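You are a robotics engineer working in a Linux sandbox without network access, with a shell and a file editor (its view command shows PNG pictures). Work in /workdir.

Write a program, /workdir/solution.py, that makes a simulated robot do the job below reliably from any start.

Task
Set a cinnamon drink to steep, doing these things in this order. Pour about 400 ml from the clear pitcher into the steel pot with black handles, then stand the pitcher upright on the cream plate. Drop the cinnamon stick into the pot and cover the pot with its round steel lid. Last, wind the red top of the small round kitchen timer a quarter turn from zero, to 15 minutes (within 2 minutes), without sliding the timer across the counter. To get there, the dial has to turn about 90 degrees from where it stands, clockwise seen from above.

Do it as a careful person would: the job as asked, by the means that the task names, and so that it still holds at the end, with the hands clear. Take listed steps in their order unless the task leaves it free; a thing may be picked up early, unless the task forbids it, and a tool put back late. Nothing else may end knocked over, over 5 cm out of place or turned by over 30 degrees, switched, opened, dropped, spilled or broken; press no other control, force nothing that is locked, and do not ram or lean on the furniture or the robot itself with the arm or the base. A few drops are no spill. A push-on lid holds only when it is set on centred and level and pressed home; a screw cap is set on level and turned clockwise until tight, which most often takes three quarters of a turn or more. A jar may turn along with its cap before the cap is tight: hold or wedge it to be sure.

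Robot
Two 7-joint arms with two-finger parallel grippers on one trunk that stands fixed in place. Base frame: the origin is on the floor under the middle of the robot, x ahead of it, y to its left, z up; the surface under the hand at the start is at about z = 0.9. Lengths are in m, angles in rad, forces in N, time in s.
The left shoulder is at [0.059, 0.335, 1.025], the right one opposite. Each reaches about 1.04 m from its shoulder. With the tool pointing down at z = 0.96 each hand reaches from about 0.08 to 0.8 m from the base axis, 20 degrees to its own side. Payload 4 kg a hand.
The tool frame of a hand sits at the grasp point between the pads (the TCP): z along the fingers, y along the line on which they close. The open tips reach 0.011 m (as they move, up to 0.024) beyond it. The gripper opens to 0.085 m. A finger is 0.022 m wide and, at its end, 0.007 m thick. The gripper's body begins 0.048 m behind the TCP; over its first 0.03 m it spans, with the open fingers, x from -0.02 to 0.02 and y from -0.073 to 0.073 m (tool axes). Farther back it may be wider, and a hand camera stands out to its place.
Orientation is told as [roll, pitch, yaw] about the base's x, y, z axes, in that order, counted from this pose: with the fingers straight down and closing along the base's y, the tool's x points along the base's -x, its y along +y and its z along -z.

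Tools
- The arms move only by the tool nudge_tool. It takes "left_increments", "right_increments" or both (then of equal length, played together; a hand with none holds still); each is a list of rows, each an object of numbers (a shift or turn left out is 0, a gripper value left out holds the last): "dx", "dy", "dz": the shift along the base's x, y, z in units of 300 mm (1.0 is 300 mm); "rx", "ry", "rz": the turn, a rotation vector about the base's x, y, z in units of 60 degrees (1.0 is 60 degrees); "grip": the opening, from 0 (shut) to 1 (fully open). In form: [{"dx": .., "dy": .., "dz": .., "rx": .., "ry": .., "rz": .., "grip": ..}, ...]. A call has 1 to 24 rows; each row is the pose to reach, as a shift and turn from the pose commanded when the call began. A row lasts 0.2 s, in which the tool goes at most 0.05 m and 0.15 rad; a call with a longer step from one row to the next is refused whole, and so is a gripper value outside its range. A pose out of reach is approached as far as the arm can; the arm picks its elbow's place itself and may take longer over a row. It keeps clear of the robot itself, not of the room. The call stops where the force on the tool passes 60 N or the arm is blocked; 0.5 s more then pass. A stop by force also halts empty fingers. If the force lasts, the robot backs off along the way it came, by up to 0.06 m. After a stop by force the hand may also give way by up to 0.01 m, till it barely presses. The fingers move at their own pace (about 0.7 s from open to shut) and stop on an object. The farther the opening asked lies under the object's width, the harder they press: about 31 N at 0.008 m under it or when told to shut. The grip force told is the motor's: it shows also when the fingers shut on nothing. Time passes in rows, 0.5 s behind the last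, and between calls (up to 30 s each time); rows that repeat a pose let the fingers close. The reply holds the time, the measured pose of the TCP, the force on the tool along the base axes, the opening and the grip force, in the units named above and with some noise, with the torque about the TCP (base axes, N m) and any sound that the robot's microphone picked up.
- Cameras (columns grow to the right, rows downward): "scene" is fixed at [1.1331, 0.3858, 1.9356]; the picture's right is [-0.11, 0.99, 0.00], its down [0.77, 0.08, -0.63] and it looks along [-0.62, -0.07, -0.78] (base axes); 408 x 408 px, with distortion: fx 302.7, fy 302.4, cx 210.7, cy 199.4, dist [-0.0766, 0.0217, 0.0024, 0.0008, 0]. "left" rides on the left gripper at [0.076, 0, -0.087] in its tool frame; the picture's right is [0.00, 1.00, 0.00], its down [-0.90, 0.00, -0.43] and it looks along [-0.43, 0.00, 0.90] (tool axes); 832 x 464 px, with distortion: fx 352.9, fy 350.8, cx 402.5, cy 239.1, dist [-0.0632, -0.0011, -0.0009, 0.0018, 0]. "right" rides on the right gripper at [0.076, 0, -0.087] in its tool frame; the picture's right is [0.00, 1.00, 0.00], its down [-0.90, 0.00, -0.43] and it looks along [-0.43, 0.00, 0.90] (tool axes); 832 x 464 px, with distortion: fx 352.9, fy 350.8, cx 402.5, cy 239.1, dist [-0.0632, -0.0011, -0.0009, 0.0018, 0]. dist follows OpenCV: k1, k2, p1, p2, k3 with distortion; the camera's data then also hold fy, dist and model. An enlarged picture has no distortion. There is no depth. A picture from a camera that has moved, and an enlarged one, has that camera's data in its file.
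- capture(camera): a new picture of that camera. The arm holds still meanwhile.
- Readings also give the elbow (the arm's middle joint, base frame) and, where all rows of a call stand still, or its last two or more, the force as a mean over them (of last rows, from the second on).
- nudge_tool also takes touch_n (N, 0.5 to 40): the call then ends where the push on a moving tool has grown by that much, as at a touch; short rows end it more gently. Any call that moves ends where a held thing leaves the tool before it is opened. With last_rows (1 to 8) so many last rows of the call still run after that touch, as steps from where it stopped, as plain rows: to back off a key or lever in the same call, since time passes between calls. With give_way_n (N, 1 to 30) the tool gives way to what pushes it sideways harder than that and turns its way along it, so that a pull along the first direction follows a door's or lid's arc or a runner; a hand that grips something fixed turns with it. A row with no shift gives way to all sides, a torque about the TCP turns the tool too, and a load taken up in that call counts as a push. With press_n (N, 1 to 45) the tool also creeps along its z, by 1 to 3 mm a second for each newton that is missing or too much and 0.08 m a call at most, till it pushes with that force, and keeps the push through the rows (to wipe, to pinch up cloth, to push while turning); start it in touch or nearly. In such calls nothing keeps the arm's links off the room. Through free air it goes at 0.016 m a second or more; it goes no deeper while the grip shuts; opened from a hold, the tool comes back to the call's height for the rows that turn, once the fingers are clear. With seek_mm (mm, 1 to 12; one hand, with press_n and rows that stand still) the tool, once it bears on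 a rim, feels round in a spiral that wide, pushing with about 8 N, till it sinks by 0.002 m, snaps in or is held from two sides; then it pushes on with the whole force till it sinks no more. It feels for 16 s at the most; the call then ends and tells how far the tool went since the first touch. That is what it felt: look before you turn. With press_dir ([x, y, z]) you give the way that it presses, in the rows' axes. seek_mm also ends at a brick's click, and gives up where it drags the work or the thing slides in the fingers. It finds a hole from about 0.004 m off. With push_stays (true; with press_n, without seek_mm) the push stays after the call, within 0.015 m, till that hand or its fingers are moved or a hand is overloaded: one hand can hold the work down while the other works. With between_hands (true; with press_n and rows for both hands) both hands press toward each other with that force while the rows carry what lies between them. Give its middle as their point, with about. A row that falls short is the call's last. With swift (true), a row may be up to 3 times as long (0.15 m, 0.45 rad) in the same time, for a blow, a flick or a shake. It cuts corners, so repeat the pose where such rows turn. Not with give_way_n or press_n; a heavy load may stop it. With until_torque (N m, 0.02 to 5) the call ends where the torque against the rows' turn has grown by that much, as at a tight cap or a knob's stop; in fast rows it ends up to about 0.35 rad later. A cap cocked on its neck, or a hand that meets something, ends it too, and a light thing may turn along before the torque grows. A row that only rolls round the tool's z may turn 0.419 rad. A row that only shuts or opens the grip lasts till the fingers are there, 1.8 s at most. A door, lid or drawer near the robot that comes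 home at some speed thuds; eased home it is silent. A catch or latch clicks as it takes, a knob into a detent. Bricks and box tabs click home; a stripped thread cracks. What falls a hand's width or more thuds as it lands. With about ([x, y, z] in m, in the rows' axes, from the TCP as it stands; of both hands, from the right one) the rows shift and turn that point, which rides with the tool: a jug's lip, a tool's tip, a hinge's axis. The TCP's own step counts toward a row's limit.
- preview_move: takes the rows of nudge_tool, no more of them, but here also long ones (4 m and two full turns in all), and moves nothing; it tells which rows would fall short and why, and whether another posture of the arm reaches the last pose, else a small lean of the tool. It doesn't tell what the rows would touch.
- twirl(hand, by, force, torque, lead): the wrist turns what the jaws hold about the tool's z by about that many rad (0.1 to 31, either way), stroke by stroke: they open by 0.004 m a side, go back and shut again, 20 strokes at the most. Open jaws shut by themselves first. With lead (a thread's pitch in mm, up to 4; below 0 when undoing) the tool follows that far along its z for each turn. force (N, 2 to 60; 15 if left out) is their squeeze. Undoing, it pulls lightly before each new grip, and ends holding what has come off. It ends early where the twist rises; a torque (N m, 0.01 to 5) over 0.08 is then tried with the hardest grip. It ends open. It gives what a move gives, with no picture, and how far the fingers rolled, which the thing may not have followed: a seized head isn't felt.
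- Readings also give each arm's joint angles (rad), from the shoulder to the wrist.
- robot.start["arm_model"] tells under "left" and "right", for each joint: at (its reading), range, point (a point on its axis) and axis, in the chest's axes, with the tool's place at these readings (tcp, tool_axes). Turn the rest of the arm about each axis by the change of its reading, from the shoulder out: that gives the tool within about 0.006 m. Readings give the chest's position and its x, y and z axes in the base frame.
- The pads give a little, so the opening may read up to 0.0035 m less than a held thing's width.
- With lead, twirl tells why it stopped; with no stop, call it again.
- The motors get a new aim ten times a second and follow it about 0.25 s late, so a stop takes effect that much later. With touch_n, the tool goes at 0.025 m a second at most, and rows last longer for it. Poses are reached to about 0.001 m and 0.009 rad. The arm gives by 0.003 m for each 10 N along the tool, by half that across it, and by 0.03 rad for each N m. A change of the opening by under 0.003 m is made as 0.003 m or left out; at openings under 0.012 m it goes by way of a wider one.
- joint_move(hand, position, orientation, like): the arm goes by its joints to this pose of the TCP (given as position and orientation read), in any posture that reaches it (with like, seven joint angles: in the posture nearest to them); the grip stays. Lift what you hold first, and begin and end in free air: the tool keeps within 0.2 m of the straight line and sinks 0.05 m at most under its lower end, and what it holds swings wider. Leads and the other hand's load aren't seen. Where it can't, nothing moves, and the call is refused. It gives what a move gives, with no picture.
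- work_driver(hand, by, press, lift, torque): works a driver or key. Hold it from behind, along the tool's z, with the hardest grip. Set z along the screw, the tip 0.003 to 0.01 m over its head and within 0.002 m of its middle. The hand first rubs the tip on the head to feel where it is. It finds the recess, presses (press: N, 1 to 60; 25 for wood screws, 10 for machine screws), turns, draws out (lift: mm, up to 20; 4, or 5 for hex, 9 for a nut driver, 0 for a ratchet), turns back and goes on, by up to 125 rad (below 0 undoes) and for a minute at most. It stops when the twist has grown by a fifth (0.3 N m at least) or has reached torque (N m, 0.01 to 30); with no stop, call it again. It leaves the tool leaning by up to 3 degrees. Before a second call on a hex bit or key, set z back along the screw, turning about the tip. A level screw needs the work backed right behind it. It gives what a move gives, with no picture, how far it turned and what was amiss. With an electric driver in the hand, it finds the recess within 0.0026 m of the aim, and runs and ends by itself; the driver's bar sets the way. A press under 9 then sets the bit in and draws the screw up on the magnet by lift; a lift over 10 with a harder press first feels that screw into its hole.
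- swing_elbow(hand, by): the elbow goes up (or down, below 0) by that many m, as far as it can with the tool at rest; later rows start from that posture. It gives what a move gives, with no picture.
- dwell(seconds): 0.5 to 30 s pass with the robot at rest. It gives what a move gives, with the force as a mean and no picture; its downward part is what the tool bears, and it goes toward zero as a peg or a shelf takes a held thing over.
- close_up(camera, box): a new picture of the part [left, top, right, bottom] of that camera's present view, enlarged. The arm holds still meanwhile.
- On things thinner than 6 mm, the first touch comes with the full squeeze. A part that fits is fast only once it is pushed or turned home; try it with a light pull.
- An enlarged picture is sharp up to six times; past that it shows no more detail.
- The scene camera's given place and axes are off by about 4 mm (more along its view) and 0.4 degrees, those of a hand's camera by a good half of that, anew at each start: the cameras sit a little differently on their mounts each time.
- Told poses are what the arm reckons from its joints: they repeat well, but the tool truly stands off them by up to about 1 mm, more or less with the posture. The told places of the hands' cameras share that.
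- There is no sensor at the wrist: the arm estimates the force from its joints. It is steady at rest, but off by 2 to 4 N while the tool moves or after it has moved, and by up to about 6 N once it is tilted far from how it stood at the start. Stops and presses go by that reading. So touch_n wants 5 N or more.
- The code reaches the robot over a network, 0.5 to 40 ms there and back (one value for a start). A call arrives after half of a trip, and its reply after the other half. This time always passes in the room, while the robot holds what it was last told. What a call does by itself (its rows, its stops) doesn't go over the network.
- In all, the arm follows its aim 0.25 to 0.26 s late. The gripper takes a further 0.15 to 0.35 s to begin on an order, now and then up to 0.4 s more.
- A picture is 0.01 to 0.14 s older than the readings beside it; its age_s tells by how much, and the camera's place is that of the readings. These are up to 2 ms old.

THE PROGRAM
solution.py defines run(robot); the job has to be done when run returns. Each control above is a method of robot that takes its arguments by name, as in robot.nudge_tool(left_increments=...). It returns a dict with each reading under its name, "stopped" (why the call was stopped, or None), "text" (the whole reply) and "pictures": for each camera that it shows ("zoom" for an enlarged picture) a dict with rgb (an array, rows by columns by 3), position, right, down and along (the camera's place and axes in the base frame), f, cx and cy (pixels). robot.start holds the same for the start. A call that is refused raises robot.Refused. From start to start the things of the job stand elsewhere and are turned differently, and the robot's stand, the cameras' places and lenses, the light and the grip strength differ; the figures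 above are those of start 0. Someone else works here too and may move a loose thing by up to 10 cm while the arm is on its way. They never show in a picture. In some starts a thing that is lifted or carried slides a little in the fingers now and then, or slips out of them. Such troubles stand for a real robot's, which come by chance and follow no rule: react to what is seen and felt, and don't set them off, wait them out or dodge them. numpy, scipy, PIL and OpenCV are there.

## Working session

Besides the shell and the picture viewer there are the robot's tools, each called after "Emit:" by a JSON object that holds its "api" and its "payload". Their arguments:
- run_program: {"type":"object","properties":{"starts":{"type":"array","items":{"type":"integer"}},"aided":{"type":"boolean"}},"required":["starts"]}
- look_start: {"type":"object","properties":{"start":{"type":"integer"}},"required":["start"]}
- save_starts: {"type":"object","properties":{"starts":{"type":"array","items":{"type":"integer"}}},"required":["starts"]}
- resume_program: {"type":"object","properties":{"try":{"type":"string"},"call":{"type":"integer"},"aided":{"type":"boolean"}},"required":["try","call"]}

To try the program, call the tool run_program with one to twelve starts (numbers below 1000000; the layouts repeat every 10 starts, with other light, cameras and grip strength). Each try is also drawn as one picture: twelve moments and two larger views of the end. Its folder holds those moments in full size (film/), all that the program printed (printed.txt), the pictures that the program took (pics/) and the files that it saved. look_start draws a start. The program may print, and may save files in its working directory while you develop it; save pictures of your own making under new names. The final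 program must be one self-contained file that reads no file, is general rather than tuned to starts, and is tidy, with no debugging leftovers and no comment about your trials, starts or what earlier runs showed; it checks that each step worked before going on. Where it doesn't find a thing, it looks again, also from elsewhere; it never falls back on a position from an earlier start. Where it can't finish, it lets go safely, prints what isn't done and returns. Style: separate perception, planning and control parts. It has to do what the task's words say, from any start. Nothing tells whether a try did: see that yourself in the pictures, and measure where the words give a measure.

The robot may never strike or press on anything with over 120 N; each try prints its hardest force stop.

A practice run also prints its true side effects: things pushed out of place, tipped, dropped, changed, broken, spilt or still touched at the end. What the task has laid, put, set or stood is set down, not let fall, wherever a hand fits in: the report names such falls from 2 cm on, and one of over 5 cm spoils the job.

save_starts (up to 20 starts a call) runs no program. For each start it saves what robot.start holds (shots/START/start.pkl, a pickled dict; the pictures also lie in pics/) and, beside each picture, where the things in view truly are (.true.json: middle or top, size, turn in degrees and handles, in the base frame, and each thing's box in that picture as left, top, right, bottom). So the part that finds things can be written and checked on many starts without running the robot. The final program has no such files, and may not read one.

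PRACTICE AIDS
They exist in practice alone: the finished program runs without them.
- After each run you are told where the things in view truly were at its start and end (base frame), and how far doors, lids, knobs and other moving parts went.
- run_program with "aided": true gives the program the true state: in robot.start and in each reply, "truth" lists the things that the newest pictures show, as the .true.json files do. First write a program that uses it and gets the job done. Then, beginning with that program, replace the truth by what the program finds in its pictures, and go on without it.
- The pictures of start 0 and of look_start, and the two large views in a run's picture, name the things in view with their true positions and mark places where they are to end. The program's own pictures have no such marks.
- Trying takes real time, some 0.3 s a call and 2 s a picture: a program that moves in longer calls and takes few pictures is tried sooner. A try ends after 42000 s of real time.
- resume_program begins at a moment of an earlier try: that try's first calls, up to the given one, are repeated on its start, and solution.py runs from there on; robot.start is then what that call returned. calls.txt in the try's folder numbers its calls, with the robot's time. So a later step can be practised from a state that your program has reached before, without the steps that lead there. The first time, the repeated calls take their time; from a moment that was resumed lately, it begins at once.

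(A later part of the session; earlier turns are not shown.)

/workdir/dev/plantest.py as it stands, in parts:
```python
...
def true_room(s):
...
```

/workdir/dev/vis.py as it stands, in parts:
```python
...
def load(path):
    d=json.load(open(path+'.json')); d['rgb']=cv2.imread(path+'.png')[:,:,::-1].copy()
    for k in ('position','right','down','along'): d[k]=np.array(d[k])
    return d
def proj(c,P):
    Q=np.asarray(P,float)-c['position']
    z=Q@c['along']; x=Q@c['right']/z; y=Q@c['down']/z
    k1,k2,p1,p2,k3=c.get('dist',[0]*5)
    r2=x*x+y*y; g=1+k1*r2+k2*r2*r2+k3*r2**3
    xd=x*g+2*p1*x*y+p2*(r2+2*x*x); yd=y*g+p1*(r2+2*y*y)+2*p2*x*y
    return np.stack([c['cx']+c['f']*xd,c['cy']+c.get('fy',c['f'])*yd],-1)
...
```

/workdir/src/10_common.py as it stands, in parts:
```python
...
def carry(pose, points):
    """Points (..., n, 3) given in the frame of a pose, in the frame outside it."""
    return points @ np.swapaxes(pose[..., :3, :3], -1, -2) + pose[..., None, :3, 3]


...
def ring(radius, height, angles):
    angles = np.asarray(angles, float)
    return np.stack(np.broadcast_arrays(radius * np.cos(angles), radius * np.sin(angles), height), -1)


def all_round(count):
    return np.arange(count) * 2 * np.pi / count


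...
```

View /workdir/pics/t.png

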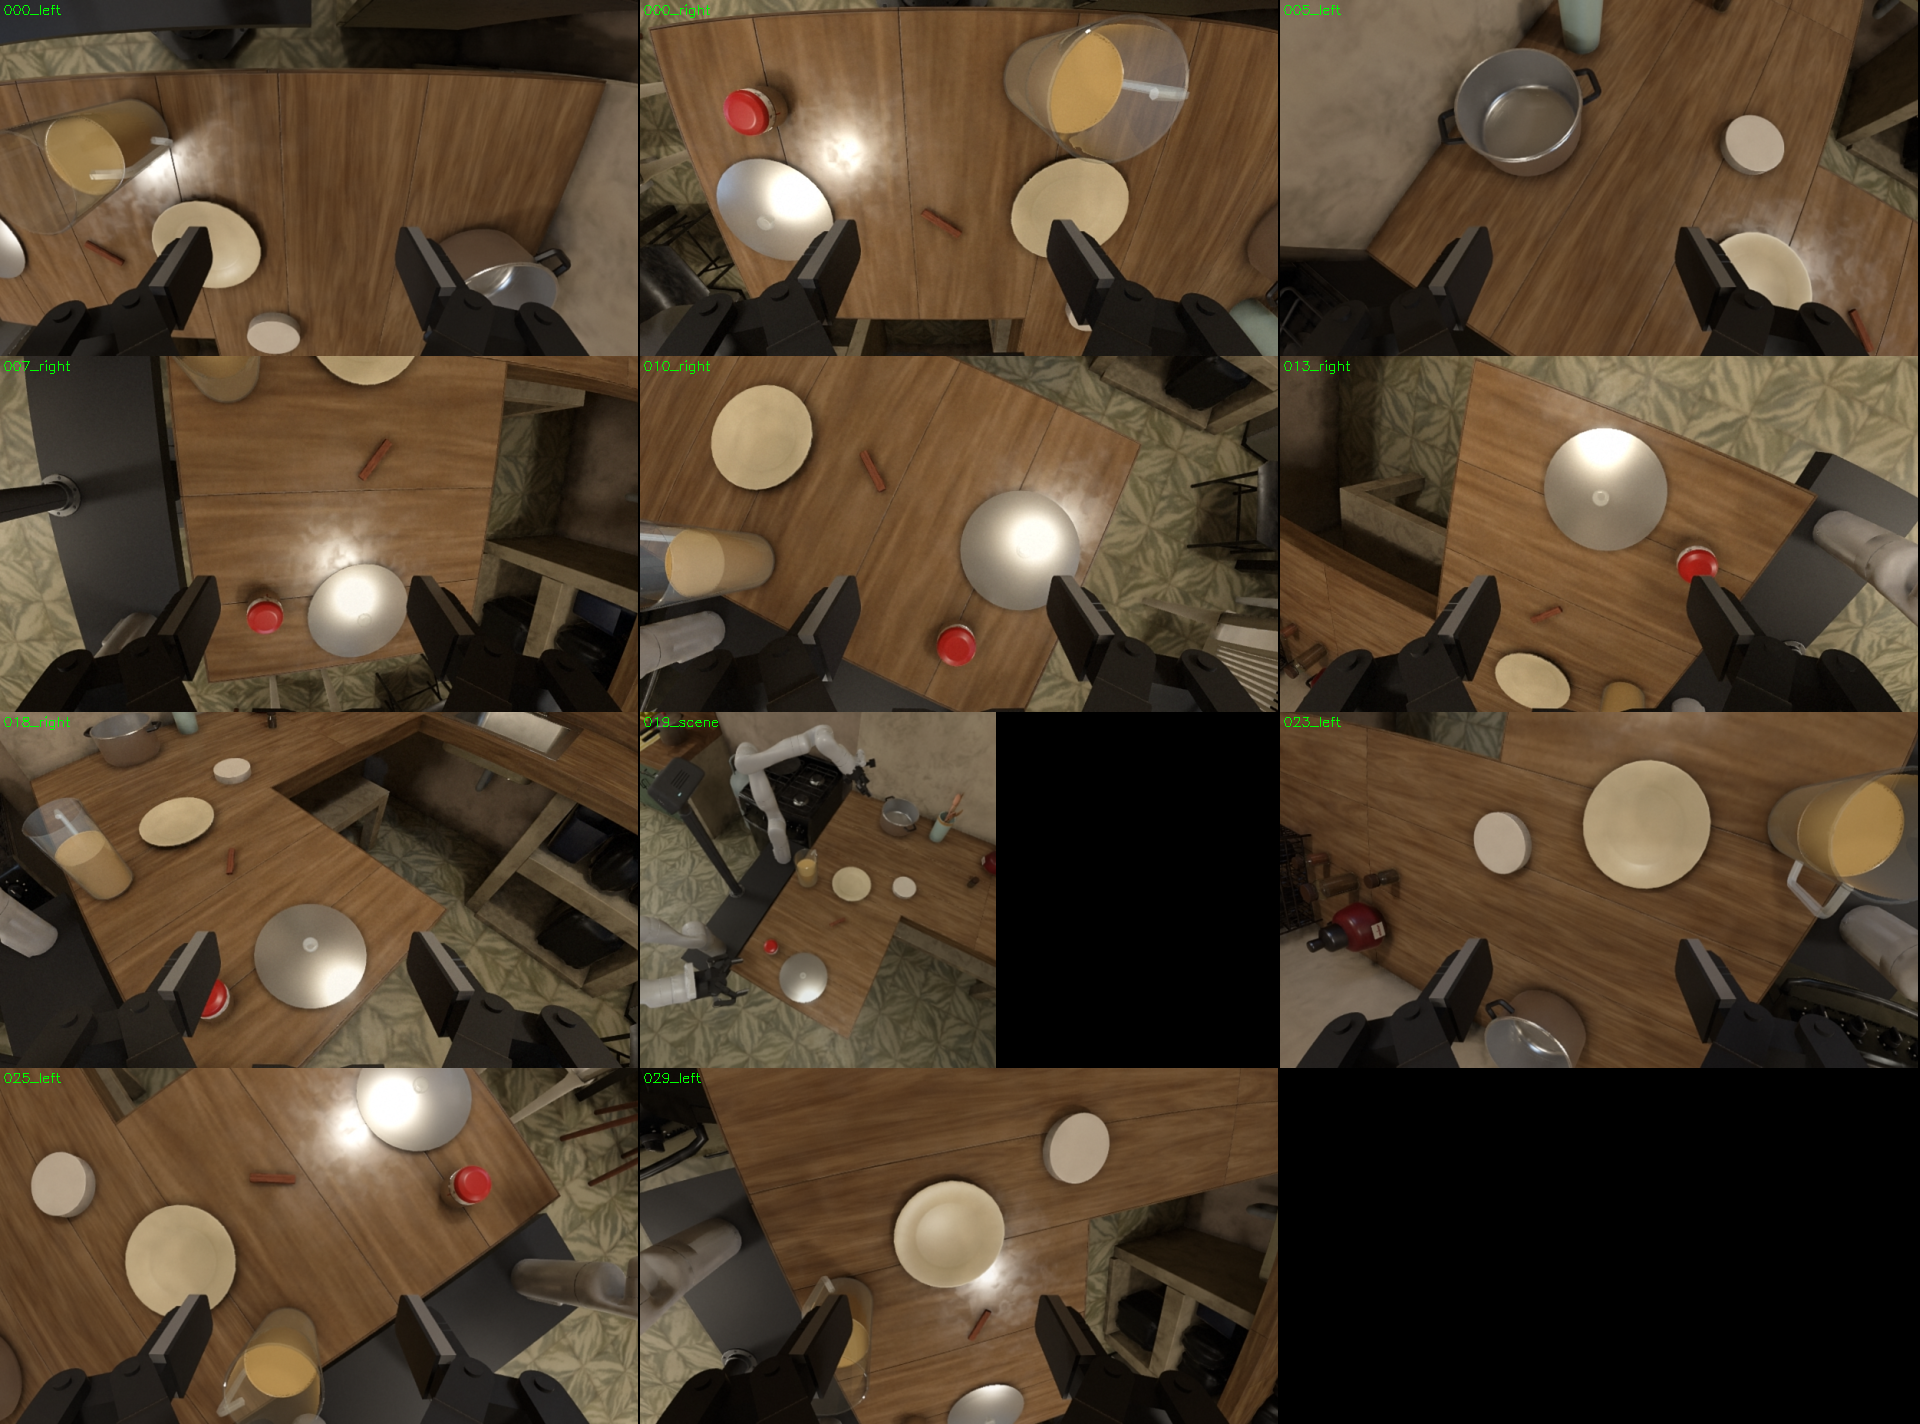

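```bash
cd /workdir; cat > /tmp/t.py <<'E'
import sys,pickle,numpy as np,cv2
sys.path.insert(0,'dev'); from vis import proj
np.set_printoptions(precision=2,suppress=True,linewidth=200)
import glob
def samp(p,P):
    p={k:(np.array(v) if k in('position','right','down','along') else v) for k,v in p.items()}
    uv=proj(p,P); h,w=p['rgb'].shape[:2]
    Q=P-p['position']; z=Q@p['along']; ok=(z>0.02)&(np.hypot(Q@p['right'],Q@p['down'])<1.6*z)&(uv[...,0]>0)&(uv[...,0]<w-1)&(uv[...,1]>0)&(uv[...,1]<h-1)
    c=cv2.remap(p['rgb'],uv[...,0].astype('f4'),uv[...,1].astype('f4'),cv2.INTER_LINEAR).astype(float); c[~ok]=np.nan
    return c
rows=[]
for d in sorted(glob.glob('runs/014*')):
    D=pickle.load(open(d+'/log.pkl','rb'))
    pics=[(e['cam'],e['pic']) for e in D['log']]
    X,Y=np.meshgrid(np.arange(0.3,0.75,0.01),np.arange(-0.3,0.9,0.01))
    print(d)
    for c,p in pics:
        v=samp(p,np.dstack([X,Y,X*0+.9])).reshape(-1,3); v=v[np.isfinite(v[:,0])]; v=v[(v[:,0]>60)&(v[:,0]>1.15*v[:,1])]
        l=np.log(v+4); print('  ',c,len(v),np.median(v,0),np.median(l[:,0]-l[:,1]).round(2),np.median(l[:,1]-l[:,2]).round(2),end='')
        if c=='scene' or p is pics[-1][1] or p is pics[2][1]: print()
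E
python3 /tmp/t.py
```

```text
runs/014_start1
   left 2361 [105.  79.  52.] 0.27 0.4   right 1577 [130.  96.  64.] 0.28 0.38   right 2896 [122.  89.  57.] 0.3 0.42
   right 2332 [115.  84.  53.] 0.3 0.42   right 4448 [110.  81.  53.] 0.29 0.41   scene 4510 [112.  81.  52.] 0.31 0.41
   left 2913 [91. 68. 43.] 0.28 0.41   left 2801 [105.  79.  51.] 0.27 0.4   left 2747 [112.  85.  58.] 0.26 0.37
runs/014_start10
   left 2260 [106.  78.  49.] 0.3 0.44   right 1848 [114.  86.  56.] 0.26 0.4   right 2792 [104.  77.  48.] 0.28 0.44
   right 2362 [115.  87.  54.] 0.28 0.44   right 4434 [97. 73. 47.] 0.27 0.43   scene 4208 [103.  74.  45.] 0.31 0.46
   left 2617 [98. 70. 43.] 0.32 0.46   left 3017 [132.  97.  61.] 0.3 0.43   left 2732 [122.  90.  58.] 0.29 0.42
runs/014_start12
   left 2581 [101.  71.  46.] 0.35 0.42   right 1889 [143. 105.  73.] 0.29 0.35   right 3371 [125.  89.  58.] 0.34 0.41
   right 2729 [130.  91.  58.] 0.34 0.42   right 4763 [127.  91.  60.] 0.33 0.39   scene 4447 [101.  72.  46.] 0.32 0.42
   left 2998 [109.  75.  47.] 0.37 0.45   left 3407 [125.  87.  56.] 0.34 0.42   left 3131 [118.  83.  55.] 0.34 0.4
runs/014_start16
   left 2151 [99. 75. 49.] 0.27 0.38   right 1475 [137. 106.  76.] 0.23 0.34   right 2622 [122.  93.  63.] 0.26 0.37
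   right 2372 [130.  99.  66.] 0.26 0.37   right 3876 [123.  95.  65.] 0.25 0.37   scene 4284 [106.  80.  53.] 0.27 0.38
   left 2376 [95. 72. 48.] 0.27 0.39   left 2388 [115.  89.  62.] 0.24 0.34   left 2283 [106.  83.  59.] 0.24 0.33
runs/014_start17
   left 2640 [113.  80.  53.] 0.34 0.38   right 1920 [127.  93.  64.] 0.3 0.36   right 2849 [102.  72.  46.] 0.33 0.41
   right 2355 [122.  87.  57.] 0.32 0.4   right 4392 [110.  78.  52.] 0.32 0.38   scene 4700 [132.  93.  61.] 0.34 0.41
   left 3070 [98. 67. 43.] 0.36 0.4   left 3121 [118.  82.  54.] 0.34 0.39   left 2906 [126.  90.  62.] 0.33 0.36
runs/014_start18
   left 2447 [102.  75.  48.] 0.31 0.42   right 1834 [106.  77.  50.] 0.3 0.41   right 3041 [106.  76.  47.] 0.32 0.45
   right 2393 [109.  77.  47.] 0.32 0.46   right 4577 [103.  74.  47.] 0.31 0.44   scene 4734 [111.  78.  48.] 0.33 0.47
   left 2771 [96. 68. 42.] 0.33 0.46   left 2962 [114.  82.  51.] 0.31 0.44   left 2827 [103.  76.  49.] 0.3 0.42
runs/014_start2
   left 2258 [126.  92.  60.] 0.31 0.41   right 1629 [147. 113.  78.] 0.26 0.35   right 2896 [131.  97.  64.] 0.3 0.4
   right 2512 [132.  96.  62.] 0.3 0.42   right 4148 [125.  92.  62.] 0.29 0.39   scene 4393 [134.  96.  63.] 0.32 0.4
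   left 2770 [118.  85.  54.] 0.32 0.43   left 3001 [137.  99.  65.] 0.31 0.41   left 2859 [151. 111.  77.] 0.29 0.38
runs/014_start4
   left 2112 [101.  77.  51.] 0.26 0.38   right 1789 [122.  95.  66.] 0.23 0.35   right 2719 [120.  93.  63.] 0.24 0.37
   right 2387 [117.  91.  61.] 0.24 0.37   right 3958 [110.  86.  58.] 0.24 0.36   scene 4512 [94. 71. 45.] 0.26 0.43
   left 2840 [109.  83.  55.] 0.26 0.39   left 2871 [115.  88.  58.] 0.26 0.38   left 2471 [112.  86.  60.] 0.24 0.36
runs/014_start5
   left 2342 [103.  74.  47.] 0.32 0.43   right 1822 [100.  74.  49.] 0.28 0.38   right 3119 [97. 71. 46.] 0.29 0.41
   right 2526 [106.  78.  50.] 0.29 0.41   right 4402 [100.  74.  48.] 0.29 0.41   scene 4069 [118.  87.  57.] 0.29 0.39
   left 2659 [106.  76.  47.] 0.33 0.45   left 3299 [123.  89.  57.] 0.31 0.42   left 2963 [125.  91.  59.] 0.31 0.42
runs/014_start6
   left 2216 [98. 71. 46.] 0.31 0.41   right 1446 [127. 100.  71.] 0.23 0.34   right 2455 [119.  91.  61.] 0.25 0.37
   right 2269 [116.  88.  58.] 0.26 0.39   right 3521 [112.  86.  58.] 0.25 0.38   scene 4756 [116.  82.  53.] 0.34 0.42
   left 2409 [95. 69. 45.] 0.31 0.41   left 2460 [111.  83.  57.] 0.28 0.36   left 2435 [118.  89.  63.] 0.27 0.33
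runs/014_start8
   left 2576 [95. 69. 43.] 0.32 0.43   right 1900 [117.  84.  52.] 0.31 0.45   right 3121 [110.  78.  47.] 0.33 0.47
   right 2529 [118.  83.  49.] 0.33 0.49   right 4653 [108.  76.  47.] 0.32 0.47   scene 4495 [91. 65. 40.] 0.31 0.47
   left 2750 [92. 65. 40.] 0.33 0.46   left 3063 [107.  77.  47.] 0.32 0.45   left 2821 [105.  75.  47.] 0.32 0.44
runs/014_start9
   left 2220 [108.  77.  50.] 0.32 0.42   right 2016 [128.  93.  64.] 0.32 0.34   right 3437 [126.  89.  57.] 0.34 0.41
   right 2794 [117.  81.  52.] 0.35 0.42   right 5197 [120.  85.  55.] 0.34 0.41   scene 4981 [104.  74.  47.] 0.33 0.43
   left 2876 [117.  83.  53.] 0.32 0.43   left 2889 [124.  88.  57.] 0.31 0.41   left 2664 [117.  86.  57.] 0.3 0.39
```

```bash
cd /workdir; cat > /tmp/t2.py <<'E'
exec(open('/tmp/t.py').read().split('rows=[]')[0])
import json
exec(open('/workdir/dev/plantest.py').read().split("if __name__")[0])
out={}
def chroma(c): l=np.log(c+4); return np.stack([l[...,0]-l[...,1],l[...,1]-l[...,2],l[...,1]],-1)
for d in sorted(glob.glob('runs/014*')):
    D=pickle.load(open(d+'/log.pkl','rb')); s=int(d.split('start')[1]); R=true_room(s%10).things
    pics=[(e['cam'],e['pic']) for e in D['log']]+list(D['start']['pictures'].items())
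    X,Y=np.meshgrid(np.arange(0.3,0.75,0.01),np.arange(-0.3,0.9,0.01)); ref={}
    for c,p in pics:
        v=samp(p,np.dstack([X,Y,X*0+.9])).reshape(-1,3); v=v[np.isfinite(v[:,0])]; v=v[(v[:,0]>60)&(v[:,0]>1.15*v[:,1])]
        ref.setdefault(c,[]).append(chroma(v))
    ref={c:np.median(np.vstack(v),0) for c,v in ref.items()}
    a=all_round(24)
    pts=dict(plate=carry(R['plate'].pose,ring(0.075,0.012,a)),lid=carry(R['lid'].pose,ring(0.08,0.012,a)),pot=carry(R['pot'].pose,ring(0.07,0.108,a)),
      drink=carry(R['pitcher'].pose,ring(0.025,0.11,a)),drinkside=carry(R['pitcher'].pose,ring(0.02,0.04,a)),timer=carry(R['timer'].pose,ring(0.015,0.06,a)),
      stick=carry(R['stick'].pose,np.c_[np.linspace(-.025,.025,9),np.zeros(9),np.full(9,.007)]),
      stickside=carry(R['stick'].pose,np.c_[np.linspace(-.025,.025,9),np.full(9,.025),np.full(9,.0)]))
    for c,p in pics:
        for n,P in pts.items():
            v=samp(p,P[None])[0]
            if np.isfinite(v).all() and np.median(v[:,0])>55: out.setdefault(n,[]).append(np.median(chroma(v),0)-ref[c])
for n,v in out.items():
    v=np.array(v); print(n,len(v)); print(np.percentile(v,[2,10,25,50,75,90,98],axis=0).T)
E
python3 /tmp/t2.py
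```

```text
plate 123
[[-0.212 -0.204 -0.199 -0.192 -0.185 -0.176 -0.169]
 [-0.218 -0.201 -0.191 -0.181 -0.169 -0.161 -0.151]
 [-0.094  0.577  0.645  0.684  0.722  0.758  0.79 ]]
pot 63
[[-0.251 -0.25  -0.246 -0.237 -0.224 -0.21  -0.178]
 [-0.382 -0.376 -0.367 -0.351 -0.336 -0.31  -0.249]
 [-0.109 -0.017  0.027  0.066  0.106  0.135  0.165]]
lid 102
[[-0.259 -0.243 -0.232 -0.216 -0.203 -0.192 -0.179]
 [-0.367 -0.339 -0.324 -0.302 -0.283 -0.276 -0.257]
 [ 0.242  0.31   0.366  0.433  0.499  0.578  0.63 ]]
timer 99
[[ 0.002  0.614  0.792  1.034  1.15   1.237  1.276]
 [-0.35  -0.305 -0.268 -0.213 -0.158 -0.133 -0.076]
 [-1.038 -0.911 -0.796 -0.654 -0.44  -0.213  0.189]]
stick 117
[[-0.094  0.144  0.221  0.254  0.272  0.295  0.312]
 [-0.097 -0.048 -0.033 -0.014  0.008  0.033  0.071]
 [-0.609 -0.408 -0.341 -0.247 -0.185 -0.128  0.31 ]]
stickside 118
[[-0.186 -0.069 -0.013  0.001  0.013  0.021  0.051]
 [-0.291 -0.123 -0.031  0.001  0.017  0.027  0.037]
 [-0.26  -0.124 -0.033  0.031  0.075  0.254  0.586]]
drinkside 110
[[-0.123 -0.092 -0.077 -0.064 -0.045 -0.034  0.058]
 [-0.131 -0.053  0.045  0.083  0.105  0.132  0.227]
 [-0.206  0.14   0.221  0.283  0.327  0.45   0.545]]
drink 100
[[-0.159 -0.143 -0.115 -0.102 -0.087 -0.072 -0.068]
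 [-0.166 -0.116 -0.     0.022  0.068  0.096  0.113]
 [ 0.357  0.401  0.454  0.494  0.539  0.575  0.625]]
```

```bash
cd /workdir; python3 - <<'E'
import cv2,numpy as np
def crop(f,x0,y0,x1,y1,W=640):
    m=cv2.imread(f)[y0:y1,x0:x1]; return cv2.resize(m,(W,480),interpolation=cv2.INTER_CUBIC)
import glob
r='runs/014_start8/pics/'
a=[crop(r+'005_left.png',160,40,430,242),crop(r+'000_right.png',450,0,750,225),crop(r+'023_left.png',600,40,832,280)]
b=[crop(r+'010_right.png',0,190,210,348),crop(r+'000_right.png',80,90,220,195),crop(r+'029_left.png',230,130,470,370)]
cv2.imwrite('pics/t.png',np.vstack([np.hstack(a),np.hstack(b)]))
E
ls runs/011_start9/pics | tr '\n' ' '
```

```text
000_left.json 000_left.png 000_right.json 000_right.png 000_scene.json 000_scene.png 005_scene.json 005_scene.png 008_scene.json 008_scene.png 015_scene.json 015_scene.png 016_scene.json 016_scene.png 018_scene.json 018_scene.png 019_scene.json 019_scene.png 021_scene.json 021_scene.png 022_scene.json 022_scene.png 024_scene.json 024_scene.png 025_scene.json 025_scene.png 027_scene.json 027_scene.png 028_scene.json 028_scene.png 030_scene.json 030_scene.png 031_scene.json 031_scene.png 034_scene.json 034_scene.png 037_scene.json 037_scene.png 039_right.json 039_right.png 040_zoom.json 040_zoom.png 043_right.json 043_right.png 044_zoom.json 044_zoom.png 046_right.json 046_right.png 047_zoom.json 047_zoom.png 050_scene.json 050_scene.png 051_scene.json 051_scene.png 056_scene.json 056_scene.png 062_scene.json 062_scene.png 065_scene.json 065_scene.png 069_right.json 069_right.png 070_zoom.json 070_zoom.png 073_left.json 073_left.png 075_scene.json 075_scene.png 076_scene.json 076_scene.png 079_scene.json 079_scene.png 082_scene.json 082_scene.png 083_scene.json 083_scene.png 084_zoom.json 084_zoom.png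 088_scene.json 088_scene.png 091_scene.json 091_scene.png 094_scene.json 094_scene.png 095_scene.json 095_scene.png 096_zoom.json 096_zoom.png 100_scene.json 100_scene.png 103_scene.json 103_scene.png 106_scene.json 106_scene.png 107_scene.json 107_scene.png 108_zoom.json 108_zoom.png 112_scene.json 112_scene.png 115_scene.json 115_scene.png 118_scene.json 118_scene.png 119_scene.json 119_scene.png 120_zoom.json 120_zoom.png 128_left.json 128_left.png 
```

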